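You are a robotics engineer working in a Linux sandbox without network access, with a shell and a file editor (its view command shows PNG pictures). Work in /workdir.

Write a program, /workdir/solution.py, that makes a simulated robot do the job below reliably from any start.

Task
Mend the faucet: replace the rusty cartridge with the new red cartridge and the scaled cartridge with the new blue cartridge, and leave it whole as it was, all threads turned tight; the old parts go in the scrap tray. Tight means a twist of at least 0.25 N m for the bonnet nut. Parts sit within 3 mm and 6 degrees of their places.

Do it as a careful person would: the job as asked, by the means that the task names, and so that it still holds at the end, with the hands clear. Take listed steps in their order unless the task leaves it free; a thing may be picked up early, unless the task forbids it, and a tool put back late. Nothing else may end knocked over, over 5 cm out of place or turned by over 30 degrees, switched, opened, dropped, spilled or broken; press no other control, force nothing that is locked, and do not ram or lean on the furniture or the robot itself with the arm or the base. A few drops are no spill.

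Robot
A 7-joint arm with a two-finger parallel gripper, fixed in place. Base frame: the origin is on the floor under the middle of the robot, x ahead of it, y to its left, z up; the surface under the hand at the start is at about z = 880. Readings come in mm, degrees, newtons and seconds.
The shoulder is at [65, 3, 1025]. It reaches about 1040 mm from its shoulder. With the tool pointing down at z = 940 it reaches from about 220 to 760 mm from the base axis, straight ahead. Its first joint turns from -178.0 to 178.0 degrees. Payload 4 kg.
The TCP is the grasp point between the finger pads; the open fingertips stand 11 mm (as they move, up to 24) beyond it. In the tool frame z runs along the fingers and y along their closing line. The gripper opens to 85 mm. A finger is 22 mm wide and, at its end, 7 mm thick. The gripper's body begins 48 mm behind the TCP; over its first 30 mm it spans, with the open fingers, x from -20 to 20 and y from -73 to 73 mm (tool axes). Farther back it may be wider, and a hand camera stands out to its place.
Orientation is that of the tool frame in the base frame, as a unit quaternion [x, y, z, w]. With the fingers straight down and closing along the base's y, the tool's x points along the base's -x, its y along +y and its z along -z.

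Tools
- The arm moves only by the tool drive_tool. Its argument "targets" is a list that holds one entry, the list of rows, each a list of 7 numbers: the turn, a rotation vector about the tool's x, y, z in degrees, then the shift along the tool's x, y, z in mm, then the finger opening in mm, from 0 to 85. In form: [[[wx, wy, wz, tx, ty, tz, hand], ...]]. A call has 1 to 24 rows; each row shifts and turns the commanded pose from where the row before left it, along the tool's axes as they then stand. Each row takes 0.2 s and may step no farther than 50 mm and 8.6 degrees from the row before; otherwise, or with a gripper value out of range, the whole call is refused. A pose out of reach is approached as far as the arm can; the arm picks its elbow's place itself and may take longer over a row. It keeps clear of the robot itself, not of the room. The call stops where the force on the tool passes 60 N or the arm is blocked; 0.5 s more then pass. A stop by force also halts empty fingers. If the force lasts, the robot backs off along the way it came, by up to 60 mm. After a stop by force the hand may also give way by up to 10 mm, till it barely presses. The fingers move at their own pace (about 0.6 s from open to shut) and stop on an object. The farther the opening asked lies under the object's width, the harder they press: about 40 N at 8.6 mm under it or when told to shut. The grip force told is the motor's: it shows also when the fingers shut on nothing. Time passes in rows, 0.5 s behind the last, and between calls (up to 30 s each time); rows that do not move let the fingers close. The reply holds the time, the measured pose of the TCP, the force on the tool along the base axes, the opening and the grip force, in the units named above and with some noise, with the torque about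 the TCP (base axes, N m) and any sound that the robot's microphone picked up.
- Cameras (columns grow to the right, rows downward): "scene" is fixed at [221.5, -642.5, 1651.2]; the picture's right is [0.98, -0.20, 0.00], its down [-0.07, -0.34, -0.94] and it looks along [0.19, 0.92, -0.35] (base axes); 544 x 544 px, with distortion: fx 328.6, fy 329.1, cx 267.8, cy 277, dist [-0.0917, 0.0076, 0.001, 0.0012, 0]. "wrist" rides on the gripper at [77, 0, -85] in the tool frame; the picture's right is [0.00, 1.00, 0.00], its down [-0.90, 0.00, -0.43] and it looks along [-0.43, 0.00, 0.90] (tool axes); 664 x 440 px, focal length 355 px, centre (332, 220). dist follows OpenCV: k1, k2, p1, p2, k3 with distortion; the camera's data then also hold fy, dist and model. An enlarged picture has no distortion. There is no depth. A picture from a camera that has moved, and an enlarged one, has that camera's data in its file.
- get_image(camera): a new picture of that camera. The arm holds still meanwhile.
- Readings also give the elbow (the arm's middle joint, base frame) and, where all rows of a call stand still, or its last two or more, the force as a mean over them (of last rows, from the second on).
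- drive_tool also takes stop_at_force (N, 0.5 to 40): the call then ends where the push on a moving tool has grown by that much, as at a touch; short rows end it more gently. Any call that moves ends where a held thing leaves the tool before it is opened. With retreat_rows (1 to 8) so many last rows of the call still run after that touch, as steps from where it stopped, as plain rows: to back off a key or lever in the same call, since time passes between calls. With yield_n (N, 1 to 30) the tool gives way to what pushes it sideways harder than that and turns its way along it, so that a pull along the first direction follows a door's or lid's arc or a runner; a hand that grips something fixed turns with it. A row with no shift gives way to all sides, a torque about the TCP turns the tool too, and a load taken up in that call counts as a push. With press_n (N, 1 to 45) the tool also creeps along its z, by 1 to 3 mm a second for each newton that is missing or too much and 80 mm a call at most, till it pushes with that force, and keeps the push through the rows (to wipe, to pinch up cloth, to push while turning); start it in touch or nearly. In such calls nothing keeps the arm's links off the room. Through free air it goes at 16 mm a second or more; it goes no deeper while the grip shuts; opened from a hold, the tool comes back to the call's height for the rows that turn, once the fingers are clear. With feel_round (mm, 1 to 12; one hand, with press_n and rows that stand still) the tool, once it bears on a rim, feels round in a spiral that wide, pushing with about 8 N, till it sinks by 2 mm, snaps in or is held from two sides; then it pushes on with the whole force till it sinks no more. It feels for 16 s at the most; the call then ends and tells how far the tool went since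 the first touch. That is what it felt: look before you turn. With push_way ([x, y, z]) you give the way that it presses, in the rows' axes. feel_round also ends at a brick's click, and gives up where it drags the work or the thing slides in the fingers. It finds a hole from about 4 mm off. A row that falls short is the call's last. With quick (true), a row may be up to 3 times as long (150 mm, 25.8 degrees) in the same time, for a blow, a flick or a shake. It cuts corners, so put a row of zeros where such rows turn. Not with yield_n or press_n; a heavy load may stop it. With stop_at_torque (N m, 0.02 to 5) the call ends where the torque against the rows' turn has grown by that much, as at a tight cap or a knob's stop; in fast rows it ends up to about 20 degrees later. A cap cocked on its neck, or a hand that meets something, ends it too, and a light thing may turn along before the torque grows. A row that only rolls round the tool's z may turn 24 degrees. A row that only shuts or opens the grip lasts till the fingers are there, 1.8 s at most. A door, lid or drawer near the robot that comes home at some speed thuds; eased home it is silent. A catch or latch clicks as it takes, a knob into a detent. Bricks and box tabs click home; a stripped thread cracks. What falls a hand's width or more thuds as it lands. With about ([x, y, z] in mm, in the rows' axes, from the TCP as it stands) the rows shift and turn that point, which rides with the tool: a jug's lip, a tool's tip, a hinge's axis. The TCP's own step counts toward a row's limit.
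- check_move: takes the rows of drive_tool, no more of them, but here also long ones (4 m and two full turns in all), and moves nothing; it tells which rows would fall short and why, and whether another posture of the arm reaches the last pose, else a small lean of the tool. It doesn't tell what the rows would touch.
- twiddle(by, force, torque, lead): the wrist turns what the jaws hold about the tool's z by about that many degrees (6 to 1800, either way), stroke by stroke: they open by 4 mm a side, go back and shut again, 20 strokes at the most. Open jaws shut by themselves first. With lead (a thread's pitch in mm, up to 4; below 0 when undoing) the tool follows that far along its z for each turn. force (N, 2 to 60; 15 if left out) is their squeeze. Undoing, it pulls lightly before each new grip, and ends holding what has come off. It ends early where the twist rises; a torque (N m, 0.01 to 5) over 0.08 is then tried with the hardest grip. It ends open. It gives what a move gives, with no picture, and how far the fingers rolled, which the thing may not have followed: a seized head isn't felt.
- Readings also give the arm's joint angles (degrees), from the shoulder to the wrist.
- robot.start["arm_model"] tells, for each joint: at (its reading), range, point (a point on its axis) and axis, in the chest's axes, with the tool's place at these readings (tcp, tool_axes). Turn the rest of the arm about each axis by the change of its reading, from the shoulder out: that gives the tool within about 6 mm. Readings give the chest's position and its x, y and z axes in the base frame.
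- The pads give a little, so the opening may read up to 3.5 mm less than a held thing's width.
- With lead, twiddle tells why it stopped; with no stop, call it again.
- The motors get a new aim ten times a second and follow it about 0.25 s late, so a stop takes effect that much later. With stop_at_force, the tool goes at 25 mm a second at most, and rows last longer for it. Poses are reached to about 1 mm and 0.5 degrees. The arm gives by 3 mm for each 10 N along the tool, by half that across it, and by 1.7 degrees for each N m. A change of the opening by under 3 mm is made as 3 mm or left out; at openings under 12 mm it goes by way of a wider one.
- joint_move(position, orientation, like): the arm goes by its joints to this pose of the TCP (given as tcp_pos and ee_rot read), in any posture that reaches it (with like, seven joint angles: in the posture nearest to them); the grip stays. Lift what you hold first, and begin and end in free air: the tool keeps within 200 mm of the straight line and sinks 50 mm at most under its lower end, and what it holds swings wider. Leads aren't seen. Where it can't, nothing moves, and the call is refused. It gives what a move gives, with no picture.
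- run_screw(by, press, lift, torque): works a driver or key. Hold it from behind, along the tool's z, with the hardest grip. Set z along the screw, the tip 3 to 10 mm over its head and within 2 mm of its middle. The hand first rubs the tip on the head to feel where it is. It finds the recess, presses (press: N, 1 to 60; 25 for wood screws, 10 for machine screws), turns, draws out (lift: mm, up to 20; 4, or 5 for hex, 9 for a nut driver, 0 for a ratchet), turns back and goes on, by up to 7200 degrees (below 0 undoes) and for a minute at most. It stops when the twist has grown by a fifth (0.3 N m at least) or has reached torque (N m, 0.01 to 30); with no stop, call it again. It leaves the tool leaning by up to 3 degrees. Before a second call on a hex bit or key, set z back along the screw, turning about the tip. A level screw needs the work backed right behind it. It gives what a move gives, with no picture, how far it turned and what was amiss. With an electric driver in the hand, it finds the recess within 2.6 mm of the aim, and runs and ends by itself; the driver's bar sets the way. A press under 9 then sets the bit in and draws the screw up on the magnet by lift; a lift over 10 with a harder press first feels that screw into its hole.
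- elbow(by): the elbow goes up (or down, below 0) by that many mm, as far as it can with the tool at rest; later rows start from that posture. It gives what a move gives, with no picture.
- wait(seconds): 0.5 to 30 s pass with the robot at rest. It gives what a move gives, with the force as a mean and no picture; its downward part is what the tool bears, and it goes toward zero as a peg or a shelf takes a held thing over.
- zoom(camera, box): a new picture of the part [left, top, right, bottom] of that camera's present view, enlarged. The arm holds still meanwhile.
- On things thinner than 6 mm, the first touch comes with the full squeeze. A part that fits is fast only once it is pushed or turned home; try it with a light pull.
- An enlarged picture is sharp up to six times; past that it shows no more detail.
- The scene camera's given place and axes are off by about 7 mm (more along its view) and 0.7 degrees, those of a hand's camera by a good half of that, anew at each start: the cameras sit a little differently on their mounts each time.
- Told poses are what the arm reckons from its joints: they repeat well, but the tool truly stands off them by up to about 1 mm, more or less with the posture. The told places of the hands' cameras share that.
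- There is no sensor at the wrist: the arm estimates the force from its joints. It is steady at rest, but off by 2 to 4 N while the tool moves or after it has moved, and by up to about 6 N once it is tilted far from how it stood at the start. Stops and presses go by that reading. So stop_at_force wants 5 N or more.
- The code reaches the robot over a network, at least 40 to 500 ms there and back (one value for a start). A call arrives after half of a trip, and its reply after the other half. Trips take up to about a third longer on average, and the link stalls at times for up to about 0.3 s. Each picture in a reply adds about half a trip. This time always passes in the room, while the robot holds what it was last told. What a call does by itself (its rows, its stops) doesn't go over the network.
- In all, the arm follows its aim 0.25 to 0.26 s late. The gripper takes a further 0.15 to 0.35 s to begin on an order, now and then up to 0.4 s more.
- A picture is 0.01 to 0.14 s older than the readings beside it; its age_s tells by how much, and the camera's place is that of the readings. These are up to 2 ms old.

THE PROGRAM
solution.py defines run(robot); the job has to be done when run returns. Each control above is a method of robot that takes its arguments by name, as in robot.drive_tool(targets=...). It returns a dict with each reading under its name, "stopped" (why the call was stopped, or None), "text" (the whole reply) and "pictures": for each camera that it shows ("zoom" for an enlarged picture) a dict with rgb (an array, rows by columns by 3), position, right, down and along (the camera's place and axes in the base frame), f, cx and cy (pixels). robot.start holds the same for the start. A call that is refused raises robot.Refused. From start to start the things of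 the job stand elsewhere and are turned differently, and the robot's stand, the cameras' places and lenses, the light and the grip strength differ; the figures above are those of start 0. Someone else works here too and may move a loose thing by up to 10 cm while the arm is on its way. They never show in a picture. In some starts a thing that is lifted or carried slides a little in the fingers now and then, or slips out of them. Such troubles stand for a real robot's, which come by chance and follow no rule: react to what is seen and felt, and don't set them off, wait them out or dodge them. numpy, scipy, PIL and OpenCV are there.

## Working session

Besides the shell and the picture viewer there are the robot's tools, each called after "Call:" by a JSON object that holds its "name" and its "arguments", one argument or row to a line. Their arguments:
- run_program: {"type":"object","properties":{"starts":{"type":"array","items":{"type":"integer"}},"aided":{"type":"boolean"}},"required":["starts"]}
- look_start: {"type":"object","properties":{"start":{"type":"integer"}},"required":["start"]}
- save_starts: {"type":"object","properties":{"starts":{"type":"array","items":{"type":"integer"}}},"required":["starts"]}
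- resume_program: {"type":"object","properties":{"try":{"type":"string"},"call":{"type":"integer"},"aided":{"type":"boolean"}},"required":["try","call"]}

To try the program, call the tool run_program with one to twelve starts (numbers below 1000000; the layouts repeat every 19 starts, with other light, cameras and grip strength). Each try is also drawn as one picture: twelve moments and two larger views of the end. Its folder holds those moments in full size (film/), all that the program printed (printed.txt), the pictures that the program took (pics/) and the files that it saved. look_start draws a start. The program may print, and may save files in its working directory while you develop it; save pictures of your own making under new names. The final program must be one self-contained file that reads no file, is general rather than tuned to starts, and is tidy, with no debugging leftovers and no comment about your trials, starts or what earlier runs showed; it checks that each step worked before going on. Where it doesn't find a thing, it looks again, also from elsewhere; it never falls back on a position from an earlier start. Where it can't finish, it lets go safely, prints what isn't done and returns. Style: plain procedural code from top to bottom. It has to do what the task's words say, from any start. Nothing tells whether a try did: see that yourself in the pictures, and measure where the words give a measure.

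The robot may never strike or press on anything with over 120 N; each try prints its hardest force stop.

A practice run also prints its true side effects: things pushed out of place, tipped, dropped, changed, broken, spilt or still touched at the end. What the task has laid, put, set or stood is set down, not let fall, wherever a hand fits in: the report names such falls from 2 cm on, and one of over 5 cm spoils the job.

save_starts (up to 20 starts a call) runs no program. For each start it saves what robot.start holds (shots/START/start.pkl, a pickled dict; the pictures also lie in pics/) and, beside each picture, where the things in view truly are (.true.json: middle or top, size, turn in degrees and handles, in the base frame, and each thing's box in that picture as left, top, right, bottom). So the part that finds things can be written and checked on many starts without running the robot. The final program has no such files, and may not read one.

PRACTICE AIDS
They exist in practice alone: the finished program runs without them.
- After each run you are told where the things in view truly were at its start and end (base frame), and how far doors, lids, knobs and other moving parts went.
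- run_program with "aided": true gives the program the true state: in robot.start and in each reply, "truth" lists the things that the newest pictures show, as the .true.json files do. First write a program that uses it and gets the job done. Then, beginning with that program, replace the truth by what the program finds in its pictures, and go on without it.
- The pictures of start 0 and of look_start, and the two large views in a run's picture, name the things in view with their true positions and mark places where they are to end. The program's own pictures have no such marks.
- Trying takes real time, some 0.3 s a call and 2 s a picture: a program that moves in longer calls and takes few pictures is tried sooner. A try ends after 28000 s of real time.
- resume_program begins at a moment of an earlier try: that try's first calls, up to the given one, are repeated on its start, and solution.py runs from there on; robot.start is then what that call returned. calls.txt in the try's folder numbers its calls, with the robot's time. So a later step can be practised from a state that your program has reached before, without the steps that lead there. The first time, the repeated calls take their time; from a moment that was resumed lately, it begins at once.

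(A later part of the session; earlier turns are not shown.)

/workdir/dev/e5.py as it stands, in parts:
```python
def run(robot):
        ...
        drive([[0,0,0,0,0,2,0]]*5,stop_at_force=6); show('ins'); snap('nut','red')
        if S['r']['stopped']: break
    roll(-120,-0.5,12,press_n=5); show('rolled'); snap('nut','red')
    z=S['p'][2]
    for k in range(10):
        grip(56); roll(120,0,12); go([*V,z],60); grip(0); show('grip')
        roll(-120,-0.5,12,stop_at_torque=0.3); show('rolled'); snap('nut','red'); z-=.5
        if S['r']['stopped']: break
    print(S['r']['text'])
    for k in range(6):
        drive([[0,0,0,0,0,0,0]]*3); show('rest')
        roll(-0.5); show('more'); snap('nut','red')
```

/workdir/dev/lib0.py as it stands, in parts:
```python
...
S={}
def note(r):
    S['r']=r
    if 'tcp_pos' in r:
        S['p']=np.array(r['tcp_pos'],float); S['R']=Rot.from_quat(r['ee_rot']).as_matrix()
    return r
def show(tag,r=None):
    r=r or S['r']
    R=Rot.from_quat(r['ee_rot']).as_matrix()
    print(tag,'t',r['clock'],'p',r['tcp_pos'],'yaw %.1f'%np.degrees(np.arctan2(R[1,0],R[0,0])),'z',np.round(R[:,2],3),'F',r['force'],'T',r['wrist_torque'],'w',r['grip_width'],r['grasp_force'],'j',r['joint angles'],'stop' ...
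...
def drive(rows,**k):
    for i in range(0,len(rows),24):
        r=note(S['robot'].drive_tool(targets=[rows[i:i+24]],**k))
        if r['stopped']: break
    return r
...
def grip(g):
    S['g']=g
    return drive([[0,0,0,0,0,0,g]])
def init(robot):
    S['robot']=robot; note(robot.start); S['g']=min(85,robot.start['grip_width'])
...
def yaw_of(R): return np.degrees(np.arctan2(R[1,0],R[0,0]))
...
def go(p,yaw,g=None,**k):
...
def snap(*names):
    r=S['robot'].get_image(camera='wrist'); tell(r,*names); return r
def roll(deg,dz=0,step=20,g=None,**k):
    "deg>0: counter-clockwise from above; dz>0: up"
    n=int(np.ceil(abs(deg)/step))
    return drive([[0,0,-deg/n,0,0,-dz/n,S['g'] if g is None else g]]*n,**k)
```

Call:
{"name": "resume_program", "arguments": {
  "try": "006_start0",
  "call": 127,
  "aided": true
}}

```text
start 0: the program ran to its end; ended at 327 s after 124 calls; force stops 1, the hardest at 61 N; side effects: faucet new0 on the floor; faucet nut0 is still touched; picture: runs/007_start0/film.png
truly, at the start (base frame, mm): red cartridge middle [368.0, 52.0, 915.0], turned 35.0 degrees; blue cartridge middle [291.0, 80.0, 915.0], turned 96.0 degrees; bonnet nut middle [532.0, 175.0, 970.0], turned -180.0 degrees; hot lever handle middle [553.0, 175.0, 1009.0], turned -180.0 degrees; bonnet nut middle [328.0, 175.0, 970.0], turned -180.0 degrees; cold lever handle middle [307.0, 175.0, 1009.0], turned -180.0 degrees; faucet scrap top [717.0, 168.0, 884.0], turned -172.0 degrees; faucet stand middle [430.0, 190.0, 985.0], turned -180.0 degrees; copper pipe piece middle [377.0, -100.0, 887.0], turned 94.0 degrees; copper pipe piece middle [308.0, -120.0, 887.0], turned 83.0 degrees; tool battery middle [545.0, -125.0, 910.0],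 turned -17.0 degrees
truly, at the end (base frame, mm): blue cartridge middle [291.0, 80.0, 915.0], turned 96.0 degrees; bonnet nut middle [532.0, 175.0, 970.0], turned 178.0 degrees; hot lever handle middle [502.0, 20.0, 894.0], turned -180.0 degrees; bonnet nut middle [329.0, 175.0, 970.0], turned -180.0 degrees; cold lever handle middle [307.0, 175.0, 1009.0], turned -180.0 degrees; rusty cartridge middle [532.0, 175.0, 979.0], turned 178.0 degrees; faucet scrap top [717.0, 168.0, 884.0], turned -172.0 degrees; faucet stand middle [430.0, 190.0, 985.0], turned -180.0 degrees; scrap tray middle [717.0, 168.0, 895.0], turned -172.0 degrees; copper coupling middle [746.0, -25.0, 896.0], turned 25.0 degrees; tool battery middle [545.0, -125.0, 910.0], turned -17.0 degrees; copper pipe piece middle [377.0, -100.0, 887.0], turned 94.0 degrees; tool battery middle [670.0, -150.0, 910.0], turned 9.0 degrees; copper pipe piece middle [308.0, -120.0, 887.0], turned 83.0 degrees; thread tape spool middle [847.0, -39.0, 888.0], turned 63.0 degrees; thirty amp fuse middle [791.0, -142.0, 887.0], turned 32.0 degrees
0.004  0.009 -1.   ] F [3.8, 1.7, -0.1] T [-0.04, 0.61, -0.07] w 42.8 39.1 j [10.4, 30.1, -15.8, 79.6, 7.9, 71.0, 28.8] stop None
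      red cartridge [263.0, 235.0, 16.0] -36.0 80 [-8.0, 40.0]
      bonnet nut [532.0, 175.0, 970.0] 179.0 0 [957.0, 983.0]
      bonnet nut [329.0, 175.0, 970.0] -180.0 0 [957.0, 983.0]
rest t 319.1 p [531.5, 175.1, 981.1] yaw 55.3 z [ 0.003  0.011 -1.   ] F [4.4, 1.9, -0.1] T [-0.17, 0.83, -0.19] w 42.8 39.0 j [10.4, 30.0, -15.7, 79.7, 7.9, 71.0, 28.7] stop None
more t 319.9 p [531.5, 175.1, 981.1] yaw 54.9 z [ 0.004  0.009 -1.   ] F [1.8, 1.4, -0.1] T [-0.29, 0.04, -0.08] w 42.8 38.6 j [10.4, 30.0, -15.6, 79.7, 7.8, 71.0, 28.4] stop None
      red cartridge [263.0, 235.0, 16.0] -36.0 80 [-8.0, 40.0]
      bonnet nut [532.0, 175.0, 970.0] 179.0 0 [957.0, 983.0]
      bonnet nut [329.0, 175.0, 970.0] -180.0 0 [957.0, 983.0]
rest t 321.4 p [531.5, 175.1, 981.1] yaw 54.8 z [ 0.004  0.009 -1.   ] F [1.5, 1.4, -0.1] T [-0.33, 0.0, -0.11] w 42.8 39.3 j [10.5, 30.0, -15.6, 79.7, 7.8, 70.9, 28.2] stop None
more t 322.3 p [531.5, 175.1, 981.1] yaw 54.5 z [ 0.004  0.009 -1.   ] F [1.8, 0.8, 1.6] T [-0.29, 0.61, 0.13] w 42.8 39.4 j [10.5, 30.0, -15.5, 79.7, 7.7, 70.9, 28.0] stop None
      red cartridge [263.0, 235.0, 16.0] -36.0 80 [-8.0, 40.0]
      bonnet nut [532.0, 175.0, 970.0] 179.0 0 [957.0, 983.0]
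      bonnet nut [329.0, 175.0, 970.0] -180.0 0 [957.0, 983.0]
rest t 323.8 p [531.5, 175.1, 981.0] yaw 54.3 z [ 0.004  0.009 -1.   ] F [2.2, 1.0, 1.6] T [-0.15, 0.82, 0.03] w 42.8 39.2 j [10.5, 30.0, -15.5, 79.7, 7.7, 70.9, 27.8] stop None
more t 324.7 p [531.5, 175.1, 981.0] yaw 54.0 z [ 0.006  0.01  -1.   ] F [3.8, 1.4, -0.1] T [-0.11, 0.72, -0.08] w 42.8 39.1 j [10.5, 29.9, -15.4, 79.8, 7.7, 70.8, 27.5] stop None
      red cartridge [263.0, 235.0, 16.0] -36.0 80 [-8.0, 40.0]
      bonnet nut [532.0, 175.0, 970.0] 178.0 0 [957.0, 983.0]
      bonnet nut [329.0, 175.0, 970.0] -180.0 0 [957.0, 983.0]
rest t 326.2 p [531.5, 175.1, 981.0] yaw 53.7 z [ 0.004  0.009 -1.   ] F [2.2, 1.4, 0.0] T [-0.29, 0.04, -0.21] w 42.8 38.4 j [10.6, 30.0, -15.4, 79.7, 7.7, 70.8, 27.4] stop None
more t 327.1 p [531.5, 175.1, 981.0] yaw 53.5 z [ 0.006  0.01  -1.   ] F [1.3, 1.0, 0.8] T [-0.3, 0.2, 0.13] w 42.8 38.8 j [10.6, 29.9, -15.3, 79.8, 7.6, 70.8, 27.1] stop None
      red cartridge [263.0, 235.0, 16.0] -36.0 80 [-8.0, 40.0]
      bonnet nut [532.0, 175.0, 970.0] 178.0 0 [957.0, 983.0]
      bonnet nut [329.0, 175.0, 970.0] -180.0 0 [957.0, 983.0]
```

```bash
cd /workdir; grep -v -e "blue cart" -e "cold lever" -e "32[89].0" -e creep runs/007_start0/printed.txt | cut -c1-200| head -24; head -20 runs/007_start0/calls.txt; tail -3  runs/006_start0/calls.txt; wc -l runs/00[4567]_start0/calls.txt
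```

```text
start t 174.4 p [532.0, 175.5, 1029.7] yaw 0.3 z [ 0.  0. -1.] F [1.8, 1.3, -1.0] T [-0.17, 0.33, 0.06] w 60.0 0.1 j [-13.4, 46.0, -75.1, 71.7, 44.1, 92.4, -53.0] stop None
jm t 179.3 p [399.7, 59.7, 1130.4] yaw 34.8 z [-0.003  0.001 -1.   ] F [2.4, 1.6, -1.3] T [-0.08, 0.39, -0.04] w 60.0 0.0 j [4.5, 4.5, -5.8, 86.4, 0.4, 89.3, 24.6] stop None
      red cartridge [368.0, 52.0, 915.0] 35.0 0 [880.0, 949.0]
at t 183.5 p [367.9, 52.0, 935.9] yaw 34.8 z [ 0.003  0.003 -1.   ] F [2.1, 3.2, 0.3] T [-0.39, 0.44, -0.01] w 30.0 0.0 j [8.0, 8.9, -1.4, 119.5, 0.1, 51.4, 25.4] stop None
grip t 184.7 p [368.0, 52.0, 936.0] yaw 34.8 z [ 0.003  0.003 -1.   ] F [2.1, 3.3, 0.3] T [-0.43, 0.39, 0.0] w 30.0 39.8 j [8.0, 8.9, -1.4, 119.5, 0.1, 51.4, 25.4] stop None
      red cartridge [368.0, 52.0, 915.0] 34.0 0 [880.0, 949.0]
      red cartridge [368.0, 52.0, 1039.0] 35.0 0 [1005.0, 1074.0]
over t 191.3 p [529.2, 176.4, 1047.6] yaw -0.1 z [ 0.     0.004 -1.   ] F [-3.0, 0.7, 1.8] T [-0.35, 0.24, -0.03] w 9.2 39.7 j [20.1, 26.8, -0.3, 71.1, -0.2, 82.0, -20.4] stop stopped in row 1: the fo
      red cartridge [518.0, 177.0, 1023.0] -16.0 1 [988.0, 1058.0]
ins t 193.5 p [529.7, 176.9, 1047.8] yaw -0.2 z [-0.004  0.006 -1.   ] F [-2.0, 1.3, 0.3] T [-0.27, 0.34, -0.05] w 9.2 39.4 j [20.1, 27.0, -0.3, 70.7, -0.2, 82.4, -20.5] stop stopped in row 4: the for
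      red cartridge [519.0, 178.0, 1023.0] -16.0 2 [988.0, 1058.0]
open t 195.0 p [530.3, 175.8, 1047.8] yaw 0.3 z [ 0.004  0.004 -1.   ] F [-0.1, 2.3, -0.9] T [-0.3, 0.11, 0.01] w 30.0 0.0 j [20.1, 26.8, -0.3, 71.2, 0.0, 81.8, -20.1] stop None
      red cartridge [488.0, 247.0, 910.0] -97.0 141 [873.0, 946.0]
      red cartridge [247.0, 230.0, 21.0] -65.0 89 [0.0, 41.0]
grip t 202.8 p [500.0, 74.9, 904.6] yaw -0.2 z [-0.006 -0.008 -1.   ] F [2.5, 1.2, -0.5] T [-0.14, 0.42, 0.03] w 42.8 39.8 j [10.5, 27.3, 1.1, 98.5, -0.3, 54.5, -9.6] stop None
over t 208.6 p [531.3, 174.5, 1041.1] yaw 60.1 z [-0.001  0.002 -1.   ] F [1.0, 2.3, -0.8] T [-0.3, 0.21, 0.02] w 42.8 39.6 j [12.7, 27.9, -12.5, 71.4, 5.8, 81.3, 35.4] stop None
      bonnet nut [532.0, 175.0, 1030.0] -179.0 1 [1016.0, 1043.0]
ins t 211.0 p [531.9, 174.8, 1031.3] yaw 60.1 z [-0.003  0.001 -1.   ] F [0.7, 1.3, -1.5] T [-0.11, 0.32, 0.08] w 42.8 39.9 j [12.7, 28.2, -12.5, 72.7, 5.9, 79.8, 35.3] stop None
      red cartridge [263.0, 235.0, 16.0] -36.0 80 [-8.0, 40.0]
      bonnet nut [533.0, 175.0, 1020.0] -179.0 1 [1007.0, 1033.0]
ins t 213.0 p [532.0, 174.7, 1021.2] yaw 60.1 z [-0.003  0.001 -1.   ] F [1.5, 1.8, -0.2] T [-0.22, 0.41, 0.06] w 42.8 40.3 j [12.7, 28.5, -12.5, 74.0, 6.0, 78.1, 35.2] stop None
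      red cartridge [263.0, 235.0, 16.0] -36.0 80 [-8.0, 40.0]
      bonnet nut [533.0, 176.0, 1010.0] -179.0 1 [996.0, 1023.0]
ins t 214.9 p [532.3, 175.0, 1011.6] yaw 60.1 z [-0.003  0.001 -1.   ] F [2.1, 2.0, 0.3] T [-0.17, 0.41, 0.02] w 42.8 40.0 j [12.7, 28.9, -12.5, 75.3, 6.1, 76.5, 35.1] stop None
1 5.6 s joint_move
2 9.2 s drive_tool
3 9.4 s get_image
4 11.0 s drive_tool
5 11.8 s drive_tool
6 12.0 s get_image
7 13.9 s drive_tool
8 14.0 s get_image
9 15.0 s drive_tool
10 15.8 s drive_tool
11 16.7 s drive_tool
12 17.6 s drive_tool
13 19.2 s drive_tool
14 20.8 s drive_tool
15 21.7 s drive_tool
16 22.5 s drive_tool
17 23.4 s drive_tool
18 23.6 s get_image
19 23.8 s get_image
20 24.1 s zoom
163 212.8 s drive_tool
164 213.0 s get_image
165 213.3 s zoom
   42 runs/004_start0/calls.txt
  182 runs/005_start0/calls.txt
  165 runs/006_start0/calls.txt
  251 runs/007_start0/calls.txt
  640 total
```

```bash
cd /workdir; grep -v -e "blue cart" -e "cold lever" -e "32[89].0" -e creep -e "red cart" runs/007_start0/printed.txt | cut -c1-140| sed -n 16,80p
python3 - <<'E'
s=open('dev/lib0.py').read()
s=s.replace("""    return drive([[0,0,0,0,0,0,g]])""","""    drive([[0,0,0,0,0,0,g]])
    return drive([[0,0,0,0,0,0,g]]*2)""")
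open('dev/lib0.py','w').write(s)
s=open('dev/e5.py').read()
s=s[:s.index("    print(S['r']['text'])")]
s+='''    print(S['r']['text'])
'''
open('dev/e5.py','w').write(s)
E
cat dev/lib0.py dev/e5.py > solution.py
```

```text
      bonnet nut [533.0, 176.0, 999.0] -179.0 1 [986.0, 1013.0]
ins t 216.8 p [531.5, 174.5, 1001.5] yaw 60.1 z [-0.003  0.001 -1.   ] F [0.8, 2.5, -1.0] T [-0.36, 0.18, -0.03] w 42.8 40.0 j [12.6, 29.1, 
      bonnet nut [532.0, 175.0, 990.0] -179.0 1 [977.0, 1003.0]
ins t 218.7 p [531.9, 174.5, 991.0] yaw 60.1 z [-0.003  0.001 -1.   ] F [0.2, -0.6, -1.0] T [-0.01, 0.25, 0.08] w 42.8 39.3 j [12.6, 29.6, -
      bonnet nut [533.0, 175.0, 979.0] -179.0 1 [966.0, 992.0]
ins t 220.9 p [531.1, 174.4, 985.9] yaw 60.1 z [ 0.002  0.001 -1.   ] F [0.7, 0.0, -0.8] T [0.08, 0.27, 0.04] w 42.8 39.5 j [12.6, 29.6, -12
      bonnet nut [532.0, 175.0, 974.0] -180.0 0 [961.0, 987.0]
rolled t 224.9 p [531.2, 174.6, 985.4] yaw -59.7 z [-0.002 -0.003 -1.   ] F [-1.9, 0.2, 4.7] T [-0.09, 0.35, 0.17] w 42.8 39.6 j [29.6, 29.3
      bonnet nut [532.0, 175.0, 974.0] 60.0 0 [961.0, 987.0]
grip t 232.3 p [531.5, 175.3, 985.3] yaw 60.0 z [-0.001 -0.005 -1.   ] F [1.2, 0.2, 0.4] T [-0.07, 0.22, 0.08] w 42.8 39.2 j [12.6, 29.9, -1
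rolled t 235.1 p [531.5, 174.2, 984.8] yaw -60.7 z [-0.005 -0.004 -1.   ] F [1.8, -1.4, 1.4] T [-0.04, 0.08, 0.04] w 42.8 39.5 j [29.4, 29.3
      bonnet nut [532.0, 175.0, 973.0] -61.0 0 [960.0, 986.0]
grip t 242.0 p [531.1, 174.8, 985.4] yaw 60.0 z [-0.001  0.002 -1.   ] F [-0.3, 2.3, -1.1] T [-0.15, 0.3, -0.01] w 42.8 40.0 j [11.9, 29.9, 
rolled t 244.7 p [531.1, 175.0, 985.0] yaw -60.1 z [-0.001 -0.002 -1.   ] F [-2.2, 1.7, 1.3] T [-0.17, 0.24, 0.02] w 42.8 39.8 j [29.0, 29.2
      bonnet nut [532.0, 175.0, 973.0] 179.0 0 [960.0, 986.0]
grip t 251.6 p [531.3, 174.8, 985.1] yaw 59.7 z [-0.002  0.003 -1.   ] F [-2.0, 1.0, 1.9] T [-0.06, 0.2, 0.03] w 42.8 39.7 j [11.7, 30.0, -1
rolled t 254.2 p [531.2, 174.4, 984.7] yaw -60.0 z [ 0.002 -0.001 -1.   ] F [-3.2, 1.0, 2.7] T [-0.16, 0.52, -0.06] w 42.8 39.8 j [28.8, 29.
      bonnet nut [532.0, 175.0, 972.0] 60.0 0 [959.0, 985.0]
grip t 261.5 p [531.2, 174.8, 984.7] yaw 59.7 z [ 0.005 -0.001 -1.   ] F [-0.7, 0.1, -1.1] T [0.02, -0.13, -0.08] w 42.8 39.3 j [11.8, 29.8,
rolled t 264.9 p [531.3, 174.4, 984.1] yaw -60.3 z [-0.002 -0.003 -1.   ] F [1.4, -0.4, 1.3] T [-0.39, 0.83, 0.02] w 42.8 38.8 j [28.7, 29.3
      bonnet nut [532.0, 175.0, 972.0] -60.0 0 [959.0, 985.0]
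grip t 272.0 p [531.0, 174.5, 984.1] yaw 59.9 z [-0.     0.004 -1.   ] F [0.6, 2.9, -1.7] T [-0.32, 0.26, -0.08] w 42.8 39.6 j [11.2, 29.9, 
rolled t 275.4 p [531.0, 174.8, 983.7] yaw -60.3 z [ 0.001 -0.003 -1.   ] F [0.1, 1.3, 2.9] T [0.0, -0.1, -0.06] w 42.8 39.6 j [28.5, 29.2, 
      bonnet nut [532.0, 175.0, 971.0] 179.0 0 [958.0, 984.0]
grip t 282.3 p [531.2, 174.7, 983.1] yaw 59.8 z [-0.002 -0.001 -1.   ] F [0.3, 0.6, -0.2] T [-0.06, 0.07, -0.02] w 42.8 39.9 j [11.4, 30.2, 
rolled t 285.1 p [531.2, 174.4, 982.6] yaw -60.4 z [-0.002  0.001 -1.   ] F [0.9, 2.7, 2.0] T [-0.54, 0.54, -0.05] w 42.8 40.2 j [28.3, 29.3
      bonnet nut [532.0, 175.0, 971.0] 59.0 0 [958.0, 984.0]
grip t 291.8 p [531.5, 174.8, 983.3] yaw 59.7 z [-0.002 -0.001 -1.   ] F [0.6, 1.7, 1.8] T [-0.12, 0.01, 0.0] w 42.8 39.4 j [11.3, 30.2, -14
rolled t 294.6 p [531.3, 174.3, 982.9] yaw -60.4 z [-0.003 -0.001 -1.   ] F [2.0, 2.9, 2.9] T [-0.64, 0.84, 0.06] w 42.8 40.0 j [28.3, 29.2,
      bonnet nut [532.0, 175.0, 970.0] -61.0 0 [957.0, 983.0]
grip t 301.8 p [531.4, 175.2, 981.7] yaw 60.1 z [-0.001  0.002 -1.   ] F [0.5, 1.6, -0.8] T [-0.2, 0.03, 0.11] w 42.8 39.6 j [9.9, 30.5, -17
rolled t 304.5 p [531.4, 174.1, 981.3] yaw -59.9 z [ 0.001 -0.003 -1.   ] F [7.1, -0.3, -0.2] T [-0.31, 0.29, 0.12] w 42.8 39.3 j [27.1, 29.
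      bonnet nut [532.0, 175.0, 970.0] 179.0 0 [957.0, 983.0]
grip t 311.7 p [531.3, 174.7, 981.1] yaw 60.0 z [ 0.002  0.008 -1.   ] F [2.7, 2.5, -1.4] T [-0.13, 0.76, -0.05] w 42.8 40.2 j [9.7, 30.2, -
rolled t 312.7 p [531.5, 175.1, 981.1] yaw 55.9 z [ 0.001  0.007 -1.   ] F [3.3, 2.0, 2.0] T [-0.27, 0.86, -0.13] w 42.8 38.9 j [10.3, 30.2,
      bonnet nut [532.0, 175.0, 970.0] 180.0 0 [957.0, 983.0]
clock: 312.7
tcp_pos: [531.5, 175.1, 981.1]
ee_rot: [0.883, 0.469, 0.002, -0.003]
force: [3.3, 2.0, 2.0]
wrist_torque: [-0.27, 0.86, -0.13]
grip_width: 42.8
grasp_force: 38.9
joint angles: [10.3, 30.2, -15.9, 79.4, 8.0, 71.2, 29.4]
elbow: [267.9, 32.1, 1388.9]
joints allow a turn about the tool's z of: [260.0, -190.0]
chest position: [0.0, 0.1, 1024.8]
chest axes: [[1.0, 0.0, 0.0], [0.0, 1.0, 0.0], [0.0, 0.0, 1.0]]
stops so far: 1, the hardest at 61 N
stopped in row 2: the torque grew by the amount asked; the commanded pose is now the measured one
rest t 314.3 p [531.5, 175.1, 981.1] yaw 56.2 z [ 0.002  0.008 -1.   ] F [4.9, 2.6, 0.3] T [-0.08, 1.03, -0.05] w 42.8 39.7 j [10.2, 30.1, -
more t 315.1 p [531.5, 175.0, 981.1] yaw 55.9 z [ 0.002  0.008 -1.   ] F [4.2, 2.2, 0.0] T [-0.01, 0.52, -0.05] w 42.8 38.9 j [10.3, 30.1, -
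      bonnet nut [532.0, 175.0, 970.0] 180.0 0 [957.0, 983.0]
rest t 316.7 p [531.5, 175.1, 981.1] yaw 55.8 z [ 0.002  0.008 -1.   ] F [4.3, 1.6, -0.1] T [-0.13, 0.73, -0.23] w 42.8 39.4 j [10.3, 30.1, 
more t 317.5 p [531.5, 175.1, 981.1] yaw 55.4 z [ 0.004  0.009 -1.   ] F [3.8, 1.7, -0.1] T [-0.04, 0.61, -0.07] w 42.8 39.1 j [10.4, 30.1, 
      bonnet nut [532.0, 175.0, 970.0] 179.0 0 [957.0, 983.0]
rest t 319.1 p [531.5, 175.1, 981.1] yaw 55.3 z [ 0.003  0.011 -1.   ] F [4.4, 1.9, -0.1] T [-0.17, 0.83, -0.19] w 42.8 39.0 j [10.4, 30.0, 
more t 319.9 p [531.5, 175.1, 981.1] yaw 54.9 z [ 0.004  0.009 -1.   ] F [1.8, 1.4, -0.1] T [-0.29, 0.04, -0.08] w 42.8 38.6 j [10.4, 30.0, 
      bonnet nut [532.0, 175.0, 970.0] 179.0 0 [957.0, 983.0]
rest t 321.4 p [531.5, 175.1, 981.1] yaw 54.8 z [ 0.004  0.009 -1.   ] F [1.5, 1.4, -0.1] T [-0.33, 0.0, -0.11] w 42.8 39.3 j [10.5, 30.0, -
more t 322.3 p [531.5, 175.1, 981.1] yaw 54.5 z [ 0.004  0.009 -1.   ] F [1.8, 0.8, 1.6] T [-0.29, 0.61, 0.13] w 42.8 39.4 j [10.5, 30.0, -1
      bonnet nut [532.0, 175.0, 970.0] 179.0 0 [957.0, 983.0]
rest t 323.8 p [531.5, 175.1, 981.0] yaw 54.3 z [ 0.004  0.009 -1.   ] F [2.2, 1.0, 1.6] T [-0.15, 0.82, 0.03] w 42.8 39.2 j [10.5, 30.0, -1
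more t 324.7 p [531.5, 175.1, 981.0] yaw 54.0 z [ 0.006  0.01  -1.   ] F [3.8, 1.4, -0.1] T [-0.11, 0.72, -0.08] w 42.8 39.1 j [10.5, 29.9, 
      bonnet nut [532.0, 175.0, 970.0] 178.0 0 [957.0, 983.0]
```

Call:
{"name": "resume_program", "arguments": {
  "try": "006_start0",
  "call": 165,
  "aided": true
}}

```text
start 0: the program ran to its end; ended at 381 s after 133 calls; force stops 0; side effects: faucet nut0 is still touched; picture: runs/008_start0/film.png
truly, at the start (base frame, mm): red cartridge middle [368.0, 52.0, 915.0], turned 35.0 degrees; blue cartridge middle [291.0, 80.0, 915.0], turned 96.0 degrees; bonnet nut middle [532.0, 175.0, 970.0], turned -180.0 degrees; hot lever handle middle [553.0, 175.0, 1009.0], turned -180.0 degrees; bonnet nut middle [328.0, 175.0, 970.0], turned -180.0 degrees; cold lever handle middle [307.0, 175.0, 1009.0], turned -180.0 degrees; faucet scrap top [717.0, 168.0, 884.0], turned -172.0 degrees; faucet stand middle [430.0, 190.0, 985.0], turned -180.0 degrees; copper pipe piece middle [377.0, -100.0, 887.0], turned 94.0 degrees; copper pipe piece middle [308.0, -120.0, 887.0], turned 83.0 degrees; tool battery middle [545.0, -125.0, 910.0], turned -17.0 degrees
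truly, at the end (base frame, mm): red cartridge middle [531.0, 175.0, 979.0], turned -3.0 degrees; blue cartridge middle [291.0, 80.0, 915.0], turned 96.0 degrees; bonnet nut middle [532.0, 175.0, 970.0], turned 178.0 degrees; hot lever handle middle [502.0, 20.0, 894.0], turned -180.0 degrees; bonnet nut middle [328.0, 175.0, 970.0], turned -180.0 degrees; cold lever handle middle [307.0, 175.0, 1009.0], turned 180.0 degrees; rusty cartridge middle [700.0, 168.0, 919.0], turned -179.0 degrees; faucet scrap top [717.0, 168.0, 884.0], turned -172.0 degrees; faucet stand middle [430.0, 190.0, 985.0], turned 180.0 degrees; scrap tray middle [717.0, 168.0, 895.0], turned -172.0 degrees; copper coupling middle [746.0, -25.0, 896.0], turned 25.0 degrees; tool battery middle [545.0, -125.0, 910.0], turned -17.0 degrees; copper pipe piece middle [377.0, -100.0, 887.0], turned 94.0 degrees; tool battery middle [670.0, -150.0, 910.0], turned 9.0 degrees; copper pipe piece middle [308.0, -120.0, 887.0], turned 83.0 degrees; thread tape spool middle [847.0, -39.0, 888.0], turned 63.0 degrees
8 39.4 j [29.0, 29.2, 14.4, 80.0, -7.4, 71.7, -74.2] stop None
      red cartridge [531.0, 175.0, 979.0] -3.0 0 [944.0, 1013.0]
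      bonnet nut [532.0, 175.0, 971.0] 59.0 0 [958.0, 984.0]
      bonnet nut [328.0, 175.0, 970.0] -180.0 0 [957.0, 983.0]
grip t 354.8 p [531.0, 174.5, 982.3] yaw 59.7 z [ 0.  0. -1.] F [1.3, 2.1, 1.5] T [-0.49, 0.6, 0.03] w 42.8 39.3 j [11.8, 30.0, -13.8, 79.3, 7.2, 71.6, 33.7] stop None
rolled t 357.5 p [531.1, 174.4, 981.7] yaw -60.1 z [ 0. -0. -1.] F [2.0, 4.2, 1.9] T [-0.45, 0.73, -0.01] w 42.8 39.5 j [29.9, 29.4, 15.9, 80.0, -8.1, 71.8, -73.6] stop None
      red cartridge [531.0, 175.0, 979.0] -3.0 0 [944.0, 1013.0]
      bonnet nut [532.0, 175.0, 970.0] -61.0 0 [957.0, 983.0]
      bonnet nut [328.0, 175.0, 970.0] -180.0 0 [957.0, 983.0]
grip t 366.9 p [531.9, 175.6, 981.5] yaw 60.0 z [-0.001  0.002 -1.   ] F [0.4, 0.7, 0.2] T [-0.04, -0.12, -0.01] w 42.8 39.3 j [12.6, 30.0, -12.5, 79.1, 6.5, 71.5, 34.4] stop None
rolled t 369.6 p [531.6, 173.7, 980.8] yaw -59.7 z [-0.001 -0.002 -1.   ] F [1.5, -0.5, -1.2] T [-0.27, 0.15, 0.17] w 42.8 39.5 j [29.5, 29.4, 15.2, 80.0, -7.7, 71.7, -73.4] stop None
      red cartridge [531.0, 175.0, 979.0] -3.0 0 [944.0, 1013.0]
      bonnet nut [532.0, 175.0, 970.0] 179.0 0 [957.0, 983.0]
      bonnet nut [328.0, 175.0, 970.0] -180.0 0 [957.0, 983.0]
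grip t 379.4 p [531.1, 174.6, 980.6] yaw 59.7 z [-0.005  0.004 -1.   ] F [1.5, 2.6, -1.2] T [-0.38, -0.13, -0.12] w 42.8 39.6 j [12.0, 30.1, -13.1, 79.3, 6.6, 71.4, 34.3] stop None
rolled t 380.4 p [531.3, 174.9, 980.7] yaw 54.1 z [-0.003  0.005 -1.   ] F [1.3, 2.5, 0.4] T [-0.31, -0.08, -0.3] w 42.8 39.5 j [12.8, 29.9, -11.8, 79.4, 5.9, 71.3, 29.2] stop stopped in row 2: the torque grew by the amount asked; the commanded pose is now the measured one
      red cartridge [531.0, 175.0, 979.0] -3.0 0 [944.0, 1013.0]
      bonnet nut [532.0, 175.0, 970.0] 178.0 0 [957.0, 983.0]
      bonnet nut [328.0, 175.0, 970.0] -180.0 0 [957.0, 983.0]
clock: 380.4
tcp_pos: [531.3, 174.9, 980.7]
ee_rot: [0.891, 0.455, 0.0, -0.003]
force: [1.3, 2.5, 0.4]
wrist_torque: [-0.31, -0.08, -0.3]
grip_width: 42.8
grasp_force: 39.5
joint angles: [12.8, 29.9, -11.8, 79.4, 5.9, 71.3, 29.2]
elbow: [265.1, 40.9, 1390.2]
joints allow a turn about the tool's z of: [260.0, -190.0]
chest position: [-0.0, -0.1, 1024.8]
chest axes: [[1.0, 0.0, 0.0], [0.0, 1.0, 0.0], [0.0, 0.0, 1.0]]
stopped in row 2: the torque grew by the amount asked; the commanded pose is now the measured one
```

```bash
cd /workdir; tail -1 runs/008_start0/calls.txt; grep -v -e "blue cart" -e "cold lever" -e "32[89].0" -e creep runs/008_start0/printed.txt | cut -c1-140| sed -n 3,50p
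cat > dev/e6.py <<'E'
def run(robot):
    init(robot); show('start'); S['g']=0
    for k in range(36):
        r=roll(-3); a=r['wrist_torque'][2]
        r=drive([[0,0,0,0,0,0,0]]*4)
        t=[t for t in snap()['truth'] if 'nut' in t['name'] and t['centre'][0]>500]
        print(k,'yaw %.1f'%yaw_of(S['R']),a,r['wrist_torque'],r['force'],t[0]['yaw'],t[0]['centre'],[l for l in r['text'].split('\n') if 'sound' in l or 'mean' in l or 'crack' in l])
E
cat dev/lib0.py dev/e6.py > solution.py
```

```text
298 380.6 s get_image
      red cartridge [368.0, 52.0, 915.0] 35.0 0 [880.0, 949.0]
at t 222.3 p [367.6, 52.0, 936.2] yaw 35.2 z [-0.003 -0.003 -1.   ] F [2.5, 1.9, 0.1] T [-0.3, 0.45, 0.01] w 30.4 0.4 j [5.9, 9.2, -4.0, 119
grip t 224.6 p [368.4, 52.3, 939.2] yaw 35.2 z [ 0.003 -0.003 -1.   ] F [0.0, 2.5, 4.4] T [-0.25, 0.18, 0.05] w 9.6 39.7 j [6.0, 8.8, -4.0, 
      red cartridge [369.0, 52.0, 915.0] 33.0 0 [880.0, 949.0]
      red cartridge [367.0, 51.0, 1033.0] 32.0 0 [999.0, 1068.0]
over t 230.8 p [531.3, 174.9, 1028.9] yaw -0.1 z [-0.    -0.004 -1.   ] F [2.1, 1.2, 0.4] T [-0.09, 0.36, 0.07] w 9.6 39.9 j [20.7, 27.4, 0.
      red cartridge [531.0, 175.0, 1004.0] -3.0 0 [970.0, 1039.0]
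ins t 233.0 p [531.1, 174.8, 1020.7] yaw 0.0 z [ 0.    -0.004 -1.   ] F [1.6, 2.2, 0.7] T [-0.24, 0.35, 0.02] w 9.6 39.7 j [20.7, 27.7, 0.6,
      red cartridge [531.0, 175.0, 996.0] -3.0 0 [961.0, 1031.0]
ins t 234.7 p [531.4, 175.0, 1012.8] yaw 0.0 z [ 0.    -0.004 -1.   ] F [0.8, 2.3, 0.8] T [-0.28, 0.19, 0.03] w 9.6 40.0 j [20.7, 28.0, 0.5,
      red cartridge [531.0, 175.0, 988.0] -3.0 0 [953.0, 1023.0]
ins t 236.5 p [531.9, 175.1, 1005.0] yaw 0.0 z [ 0.    -0.004 -1.   ] F [1.3, 1.8, -0.1] T [-0.09, 0.29, 0.08] w 9.6 39.6 j [20.6, 28.3, 0.5
      red cartridge [532.0, 175.0, 980.0] -3.0 0 [946.0, 1015.0]
ins t 238.3 p [531.0, 174.7, 1003.2] yaw -0.1 z [-0.    -0.004 -1.   ] F [1.1, 2.6, -0.1] T [-0.41, 0.31, 0.03] w 9.6 39.8 j [20.6, 28.2, 0.
      red cartridge [531.0, 175.0, 979.0] -3.0 0 [944.0, 1013.0]
open t 240.9 p [531.0, 174.7, 1003.2] yaw 0.0 z [ 0.    -0.004 -1.   ] F [1.4, 2.7, -0.3] T [-0.38, 0.3, 0.03] w 30.4 0.0 j [20.6, 28.2, 0.5
      red cartridge [531.0, 175.0, 979.0] -3.0 0 [944.0, 1013.0]
      red cartridge [531.0, 175.0, 979.0] -3.0 0 [944.0, 1013.0]
grip t 250.3 p [500.6, 75.8, 904.2] yaw -0.3 z [ 0.004  0.002 -1.   ] F [2.0, -0.3, -1.5] T [0.05, 0.39, 0.03] w 42.8 40.0 j [10.6, 27.1, 1.
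over t 255.9 p [532.1, 175.2, 1041.5] yaw 59.7 z [-0.004 -0.005 -1.   ] F [-0.7, 1.3, -1.4] T [-0.22, -0.03, 0.01] w 42.8 39.5 j [13.4, 28.2
      bonnet nut [532.0, 175.0, 1030.0] -179.0 1 [1017.0, 1043.0]
ins t 258.4 p [532.2, 175.4, 1031.3] yaw 59.7 z [-0.004 -0.005 -1.   ] F [0.1, 0.9, 0.3] T [-0.08, 0.05, 0.05] w 42.8 39.7 j [13.4, 28.5, -1
      red cartridge [531.0, 175.0, 979.0] -3.0 0 [944.0, 1013.0]
      bonnet nut [533.0, 175.0, 1020.0] -179.0 1 [1007.0, 1033.0]
ins t 260.3 p [531.6, 174.4, 1020.6] yaw 59.7 z [-0.004 -0.005 -1.   ] F [0.6, 1.2, -0.4] T [-0.14, 0.16, -0.01] w 42.8 39.9 j [13.3, 28.7, 
      red cartridge [531.0, 175.0, 979.0] -3.0 0 [944.0, 1013.0]
      bonnet nut [532.0, 175.0, 1010.0] -179.0 1 [996.0, 1023.0]
ins t 262.2 p [531.7, 174.8, 1011.1] yaw 59.7 z [-0.004 -0.005 -1.   ] F [1.1, 2.5, -1.5] T [-0.35, 0.32, -0.1] w 42.8 39.7 j [13.3, 29.0, -
      red cartridge [531.0, 175.0, 979.0] -3.0 0 [944.0, 1013.0]
      bonnet nut [532.0, 175.0, 1000.0] -179.0 1 [987.0, 1013.0]
ins t 264.1 p [531.4, 175.1, 1001.1] yaw 59.7 z [-0.004 -0.005 -1.   ] F [1.7, 2.0, -0.5] T [-0.22, 0.42, -0.03] w 42.8 39.6 j [13.3, 29.3, 
      red cartridge [532.0, 175.0, 979.0] -3.0 1 [944.0, 1014.0]
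      bonnet nut [532.0, 175.0, 990.0] -179.0 0 [977.0, 1003.0]
ins t 266.1 p [531.6, 175.0, 991.2] yaw 59.7 z [-0.004 -0.005 -1.   ] F [1.6, 2.3, -0.8] T [-0.21, 0.27, 0.0] w 42.8 39.7 j [13.2, 29.8, -11
      red cartridge [532.0, 175.0, 979.0] -3.0 1 [944.0, 1014.0]
      bonnet nut [532.0, 175.0, 980.0] -179.0 1 [967.0, 993.0]
ins t 268.2 p [531.4, 174.8, 985.5] yaw 59.7 z [-0.004 -0.005 -1.   ] F [2.3, 0.9, 0.3] T [-0.07, 0.4, 0.0] w 42.8 39.3 j [13.2, 29.9, -11.6
      red cartridge [531.0, 175.0, 979.0] -3.0 0 [944.0, 1013.0]
      bonnet nut [532.0, 175.0, 974.0] -179.0 0 [961.0, 987.0]
rolled t 272.3 p [531.4, 174.3, 985.0] yaw -59.9 z [-0.002  0.001 -1.   ] F [-0.3, 2.7, 4.2] T [-0.33, 0.31, 0.02] w 42.8 39.4 j [29.8, 29.3
      red cartridge [531.0, 175.0, 979.0] -3.0 0 [944.0, 1013.0]
      bonnet nut [532.0, 175.0, 974.0] 61.0 0 [961.0, 987.0]
grip t 281.6 p [531.2, 174.1, 984.9] yaw 59.8 z [-0.006  0.003 -1.   ] F [2.3, 2.9, -2.0] T [-0.29, 0.4, -0.02] w 42.8 39.2 j [12.4, 29.9, -
rolled t 284.3 p [531.0, 174.8, 984.5] yaw -60.3 z [ 0.001  0.006 -1.   ] F [1.7, 0.4, 3.0] T [-0.06, 0.29, -0.03] w 42.8 39.4 j [29.3, 29.0
      red cartridge [531.0, 175.0, 979.0] -3.0 0 [944.0, 1013.0]
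      bonnet nut [532.0, 175.0, 973.0] -59.0 0 [960.0, 986.0]
grip t 293.5 p [531.4, 174.9, 985.3] yaw 59.7 z [ 0.004  0.    -1.   ] F [1.5, 3.1, 0.1] T [-0.37, 0.23, -0.13] w 42.8 38.9 j [12.4, 29.7, -
rolled t 297.8 p [531.4, 174.3, 984.9] yaw -60.4 z [-0.001 -0.006 -1.   ] F [1.3, 1.3, 0.5] T [-0.66, 0.31, 0.0] w 42.8 39.0 j [29.4, 29.3, 
```

Call:
{"name": "resume_program", "arguments": {
  "try": "008_start0",
  "call": 298,
  "aided": true
}}

```text
start 0: the program ran to its end; ended at 475 s after 108 calls; force stops 0; side effects: faucet nut0 is still touched; picture: runs/009_start0/film.png
truly, at the start (base frame, mm): red cartridge middle [368.0, 52.0, 915.0], turned 35.0 degrees; blue cartridge middle [291.0, 80.0, 915.0], turned 96.0 degrees; bonnet nut middle [532.0, 175.0, 970.0], turned -180.0 degrees; hot lever handle middle [553.0, 175.0, 1009.0], turned -180.0 degrees; bonnet nut middle [328.0, 175.0, 970.0], turned -180.0 degrees; cold lever handle middle [307.0, 175.0, 1009.0], turned -180.0 degrees; faucet scrap top [717.0, 168.0, 884.0], turned -172.0 degrees; faucet stand middle [430.0, 190.0, 985.0], turned -180.0 degrees; copper pipe piece middle [377.0, -100.0, 887.0], turned 94.0 degrees; copper pipe piece middle [308.0, -120.0, 887.0], turned 83.0 degrees; tool battery middle [545.0, -125.0, 910.0], turned -17.0 degrees
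truly, at the end (base frame, mm): red cartridge middle [532.0, 175.0, 979.0], turned -7.0 degrees; blue cartridge middle [291.0, 80.0, 915.0], turned 96.0 degrees; bonnet nut middle [532.0, 175.0, 970.0], turned 160.0 degrees; hot lever handle middle [502.0, 20.0, 894.0], turned -180.0 degrees; bonnet nut middle [328.0, 175.0, 970.0], turned -180.0 degrees; cold lever handle middle [307.0, 175.0, 1009.0], turned 180.0 degrees; rusty cartridge middle [700.0, 168.0, 919.0], turned -179.0 degrees; faucet scrap top [717.0, 168.0, 884.0], turned -172.0 degrees; faucet stand middle [430.0, 190.0, 985.0], turned 180.0 degrees; scrap tray middle [717.0, 168.0, 895.0], turned -172.0 degrees; copper coupling middle [746.0, -25.0, 896.0], turned 25.0 degrees; tool battery middle [545.0, -125.0, 910.0], turned -17.0 degrees; copper pipe piece middle [377.0, -100.0, 887.0], turned 94.0 degrees; tool battery middle [670.0, -150.0, 910.0], turned 9.0 degrees; copper pipe piece middle [308.0, -120.0, 887.0], turned 83.0 degrees; thread tape spool middle [847.0, -39.0, 888.0], turned 63.0 degrees
e: [2.36, 1.38, -2.15]']
15 yaw 3.6 0.21 [-0.13, 0.29, 0.07] [1.6, 0.4, -0.7] 164.0 [532.0, 175.0, 970.0] ['mean force: [1.88, -0.24, -0.8]']
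16 yaw 0.3 0.09 [-0.42, 0.15, -0.55] [3.7, 0.6, -0.7] 164.0 [532.0, 175.0, 970.0] ['mean force: [3.8, -0.07, -0.66]']
17 yaw -1.9 0.36 [0.54, 0.63, 0.5] [5.8, -1.6, -1.8] 164.0 [532.0, 175.0, 970.0] ['mean force: [5.47, -1.06, -1.26]']
18 yaw -4.8 0.79 [0.38, 0.17, 0.26] [2.4, -0.5, -1.6] 163.0 [532.0, 175.0, 970.0] ['mean force: [3.36, 0.05, -1.25]']
19 yaw -7.8 0.63 [0.28, 0.29, 0.66] [1.9, -0.3, -1.5] 163.0 [532.0, 175.0, 970.0] ['mean force: [0.6, -0.38, -0.79]']
20 yaw -11.0 0.73 [0.27, 0.28, 0.47] [2.1, 0.3, -1.3] 163.0 [532.0, 175.0, 970.0] ['mean force: [2.06, 0.39, -0.98]']
21 yaw -14.1 0.74 [0.27, 0.29, 0.23] [0.8, 0.9, -2.2] 162.0 [532.0, 175.0, 970.0] ['mean force: [0.59, 1.71, -2.31]']
22 yaw -17.2 0.62 [-0.26, 0.61, -0.11] [0.7, 0.3, 0.2] 162.0 [532.0, 175.0, 970.0] ['mean force: [1.4, 0.36, -1.13]']
23 yaw -20.2 0.53 [0.27, 0.08, 0.27] [0.6, 0.5, -2.1] 162.0 [532.0, 175.0, 970.0] ['mean force: [0.61, 0.47, -1.51]']
24 yaw -23.5 0.33 [-0.19, 0.17, 0.28] [0.7, 1.6, -0.5] 162.0 [532.0, 175.0, 970.0] ['mean force: [0.2, 0.72, 0.11]']
25 yaw -26.8 0.22 [-0.02, 0.2, 0.21] [0.8, 0.8, -0.1] 162.0 [532.0, 175.0, 970.0] ['mean force: [0.16, 0.59, -0.2]']
26 yaw -30.0 0.06 [-0.56, 0.4, -0.14] [2.9, -1.1, -0.7] 162.0 [532.0, 175.0, 970.0] ['mean force: [2.12, -1.65, -0.35]']
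27 yaw -32.5 0.3 [-0.38, 0.46, -0.38] [0.1, 1.1, 2.7] 162.0 [532.0, 175.0, 970.0] ['mean force: [1.06, 0.78, 0.59]']
28 yaw -34.8 0.67 [0.02, 0.09, 0.19] [0.2, 1.3, 1.0] 162.0 [532.0, 175.0, 970.0] ['mean force: [1.56, 1.77, 0.96]']
29 yaw -37.8 0.71 [-0.03, -0.21, 0.42] [-2.5, 2.0, 0.1] 161.0 [532.0, 175.0, 970.0] ['mean force: [-1.33, 2.5, 0.7]']
30 yaw -40.9 0.77 [-0.68, 0.65, 0.31] [-0.4, 2.2, 1.3] 161.0 [532.0, 175.0, 970.0] ['mean force: [-1.48, 1.73, 1.57]']
31 yaw -44.2 0.25 [0.05, -0.26, 0.27] [-0.4, 2.4, 0.1] 161.0 [532.0, 175.0, 970.0] ['mean force: [0.04, 2.62, 0.06]']
32 yaw -47.1 0.52 [-0.79, 0.72, 0.08] [1.8, 2.3, 0.2] 161.0 [532.0, 175.0, 970.0] ['mean force: [1.06, 1.77, 0.16]']
33 yaw -50.4 0.46 [-0.2, -0.09, 0.16] [0.8, 2.9, 0.7] 161.0 [532.0, 175.0, 970.0] ['mean force: [0.92, 2.84, 0.67]']
34 yaw -53.4 0.25 [-0.76, 0.7, -0.09] [4.0, 1.6, -0.1] 160.0 [532.0, 175.0, 970.0] ['mean force: [2.11, 0.77, 0.48]']
35 yaw -56.5 0.39 [0.13, 0.21, 0.09] [-1.8, -2.6, 1.4] 160.0 [532.0, 175.0, 970.0] ['mean force: [0.02, -2.02, 1.37]']
```

```bash
cd /workdir; cat runs/009_start0/printed.txt
```

```text
start t 380.3 p [531.4, 174.5, 981.4] yaw 51.1 z [-0.002 -0.001 -1.   ] F [1.4, 1.4, -0.2] T [-0.18, 0.15, -0.01] w 42.4 37.3 j [11.4, 30.3, -14.4, 79.0, 7.5, 71.8, 24.8] stop None
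0 yaw 48.4 0.19 [-0.12, 0.36, 0.14] [1.8, 1.5, 0.2] -180.0 [532.0, 175.0, 970.0] ['mean force: [2.6, 1.54, -0.57]']
1 yaw 45.5 0.11 [-0.18, 0.04, -0.12] [1.0, 0.9, -1.5] 179.0 [532.0, 175.0, 970.0] ['mean force: [1.51, 0.89, -0.96]']
2 yaw 42.7 0.36 [-0.14, 0.28, -0.2] [2.8, 2.5, -0.7] 177.0 [532.0, 175.0, 970.0] ['mean force: [2.17, 2.32, -0.14]']
3 yaw 39.8 0.29 [-0.14, 0.12, -0.11] [2.7, 2.0, -0.3] 174.0 [532.0, 175.0, 970.0] ['mean force: [2.56, 1.62, 0.24]']
4 yaw 36.8 0.51 [-0.17, 0.03, -0.03] [1.8, 2.1, -1.2] 172.0 [532.0, 175.0, 970.0] ['mean force: [1.87, 1.8, -0.71]']
5 yaw 34.1 0.61 [-0.43, 0.79, 0.34] [3.0, 1.8, 0.0] 170.0 [532.0, 175.0, 970.0] ['mean force: [3.49, 1.86, -1.27]']
6 yaw 31.3 0.79 [0.27, 0.76, 0.22] [3.1, 0.3, -0.8] 168.0 [532.0, 175.0, 970.0] ['mean force: [2.66, 0.97, -0.95]']
7 yaw 28.4 1.06 [0.32, 0.47, 0.23] [2.6, -0.8, -1.3] 166.0 [532.0, 175.0, 970.0] ['mean force: [2.64, -0.11, -1.29]']
8 yaw 25.2 0.93 [-0.45, 0.49, 0.48] [3.9, 0.4, -1.4] 165.0 [532.0, 175.0, 970.0] ['mean force: [4.35, -0.41, -1.33]']
9 yaw 22.1 0.76 [0.03, 0.4, 0.76] [1.6, 0.0, -1.0] 165.0 [532.0, 175.0, 970.0] ['mean force: [1.75, 0.02, -1.04]']
10 yaw 18.8 0.75 [-0.38, 0.29, 0.67] [1.6, 1.3, -1.9] 164.0 [532.0, 175.0, 970.0] ['mean force: [1.92, 0.65, -1.83]']
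11 yaw 16.2 0.64 [-0.48, 0.22, -0.02] [2.1, 1.4, -0.7] 164.0 [532.0, 175.0, 970.0] ['mean force: [2.61, 0.97, -0.8]']
12 yaw 12.6 0.56 [0.24, 0.63, 0.11] [2.7, 0.6, -0.7] 164.0 [532.0, 175.0, 970.0] ['mean force: [2.44, 1.37, -0.66]']
13 yaw 9.6 0.53 [-0.19, 0.4, -0.18] [2.4, 0.8, -1.5] 164.0 [532.0, 175.0, 970.0] ['mean force: [2.03, 0.88, -1.42]']
14 yaw 6.5 0.31 [-0.75, 0.16, -0.16] [2.1, 2.3, -2.1] 164.0 [532.0, 175.0, 970.0] ['mean force: [2.36, 1.38, -2.15]']
15 yaw 3.6 0.21 [-0.13, 0.29, 0.07] [1.6, 0.4, -0.7] 164.0 [532.0, 175.0, 970.0] ['mean force: [1.88, -0.24, -0.8]']
16 yaw 0.3 0.09 [-0.42, 0.15, -0.55] [3.7, 0.6, -0.7] 164.0 [532.0, 175.0, 970.0] ['mean force: [3.8, -0.07, -0.66]']
17 yaw -1.9 0.36 [0.54, 0.63, 0.5] [5.8, -1.6, -1.8] 164.0 [532.0, 175.0, 970.0] ['mean force: [5.47, -1.06, -1.26]']
18 yaw -4.8 0.79 [0.38, 0.17, 0.26] [2.4, -0.5, -1.6] 163.0 [532.0, 175.0, 970.0] ['mean force: [3.36, 0.05, -1.25]']
19 yaw -7.8 0.63 [0.28, 0.29, 0.66] [1.9, -0.3, -1.5] 163.0 [532.0, 175.0, 970.0] ['mean force: [0.6, -0.38, -0.79]']
20 yaw -11.0 0.73 [0.27, 0.28, 0.47] [2.1, 0.3, -1.3] 163.0 [532.0, 175.0, 970.0] ['mean force: [2.06, 0.39, -0.98]']
21 yaw -14.1 0.74 [0.27, 0.29, 0.23] [0.8, 0.9, -2.2] 162.0 [532.0, 175.0, 970.0] ['mean force: [0.59, 1.71, -2.31]']
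22 yaw -17.2 0.62 [-0.26, 0.61, -0.11] [0.7, 0.3, 0.2] 162.0 [532.0, 175.0, 970.0] ['mean force: [1.4, 0.36, -1.13]']
23 yaw -20.2 0.53 [0.27, 0.08, 0.27] [0.6, 0.5, -2.1] 162.0 [532.0, 175.0, 970.0] ['mean force: [0.61, 0.47, -1.51]']
24 yaw -23.5 0.33 [-0.19, 0.17, 0.28] [0.7, 1.6, -0.5] 162.0 [532.0, 175.0, 970.0] ['mean force: [0.2, 0.72, 0.11]']
25 yaw -26.8 0.22 [-0.02, 0.2, 0.21] [0.8, 0.8, -0.1] 162.0 [532.0, 175.0, 970.0] ['mean force: [0.16, 0.59, -0.2]']
26 yaw -30.0 0.06 [-0.56, 0.4, -0.14] [2.9, -1.1, -0.7] 162.0 [532.0, 175.0, 970.0] ['mean force: [2.12, -1.65, -0.35]']
27 yaw -32.5 0.3 [-0.38, 0.46, -0.38] [0.1, 1.1, 2.7] 162.0 [532.0, 175.0, 970.0] ['mean force: [1.06, 0.78, 0.59]']
28 yaw -34.8 0.67 [0.02, 0.09, 0.19] [0.2, 1.3, 1.0] 162.0 [532.0, 175.0, 970.0] ['mean force: [1.56, 1.77, 0.96]']
29 yaw -37.8 0.71 [-0.03, -0.21, 0.42] [-2.5, 2.0, 0.1] 161.0 [532.0, 175.0, 970.0] ['mean force: [-1.33, 2.5, 0.7]']
30 yaw -40.9 0.77 [-0.68, 0.65, 0.31] [-0.4, 2.2, 1.3] 161.0 [532.0, 175.0, 970.0] ['mean force: [-1.48, 1.73, 1.57]']
31 yaw -44.2 0.25 [0.05, -0.26, 0.27] [-0.4, 2.4, 0.1] 161.0 [532.0, 175.0, 970.0] ['mean force: [0.04, 2.62, 0.06]']
32 yaw -47.1 0.52 [-0.79, 0.72, 0.08] [1.8, 2.3, 0.2] 161.0 [532.0, 175.0, 970.0] ['mean force: [1.06, 1.77, 0.16]']
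33 yaw -50.4 0.46 [-0.2, -0.09, 0.16] [0.8, 2.9, 0.7] 161.0 [532.0, 175.0, 970.0] ['mean force: [0.92, 2.84, 0.67]']
34 yaw -53.4 0.25 [-0.76, 0.7, -0.09] [4.0, 1.6, -0.1] 160.0 [532.0, 175.0, 970.0] ['mean force: [2.11, 0.77, 0.48]']
35 yaw -56.5 0.39 [0.13, 0.21, 0.09] [-1.8, -2.6, 1.4] 160.0 [532.0, 175.0, 970.0] ['mean force: [0.02, -2.02, 1.37]']
```

```bash
cd /workdir; cat > dev/e7.py <<'E'
def nut():
    t=[t for t in snap()['truth'] if 'nut' in t['name'] and t['centre'][0]>500]
    print('    nut',t[0]['yaw'],t[0]['centre'])
def run(robot):
    init(robot); show('start'); S['g']=0
    V=np.array([531.4,174.7])
    roll(30,0,5); show('undone'); nut()
    grip(56); go([*V,980.5],60); go([*V,980.5],60)
    r=note(robot.twiddle(by=80,force=30,torque=0.5,lead=1.5)); show('tw'); print(r['text'].split('chest axes')[1]); nut()
    go([*V,980.5],0,56); grip(0)
    roll(40,0,5); show('undone'); nut()
    grip(56); go([*V,980.5],60); go([*V,980.5],60); grip(0); show('grip')
    roll(-80,0,3.4,stop_at_torque=0.5); show('tight'); nut()
    roll(-20,0,1,stop_at_torque=0.5); show('tight'); nut()
    roll(-20,0,1,stop_at_torque=0.5); show('tight'); nut()
    grip(56); go([*V,1060],60); snap('red')
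    P=np.array([480.3,19.6])
    go([*P,1060],0,44); go([*P,905.5],0); go([*P,905.5],0); grip(0); show('grip')
    go([*P,1060],0); go([*V,1060],0); go([*V,1043],0); go([*V,1043],0); show('over'); snap('hot l')
    for i in range(14):
        drive([[0,0,0,0,0,2.5,0]]); show('push'); print(S['r']['text'].split('chest axes')[1].split('\n')[1:]); snap('hot l','red')
        if S['r']['force'][2]>40: break
    for i in range(6):
        drive([[0,0,0,0,0,-2.5,0]]); show('back'); snap('hot l')
        if S['r']['force'][2]<-5: break
    grip(44); go([*V,1080],0); snap('hot l','red')
E
cat dev/lib0.py dev/e7.py > solution.py
```

```text
(no output)
```

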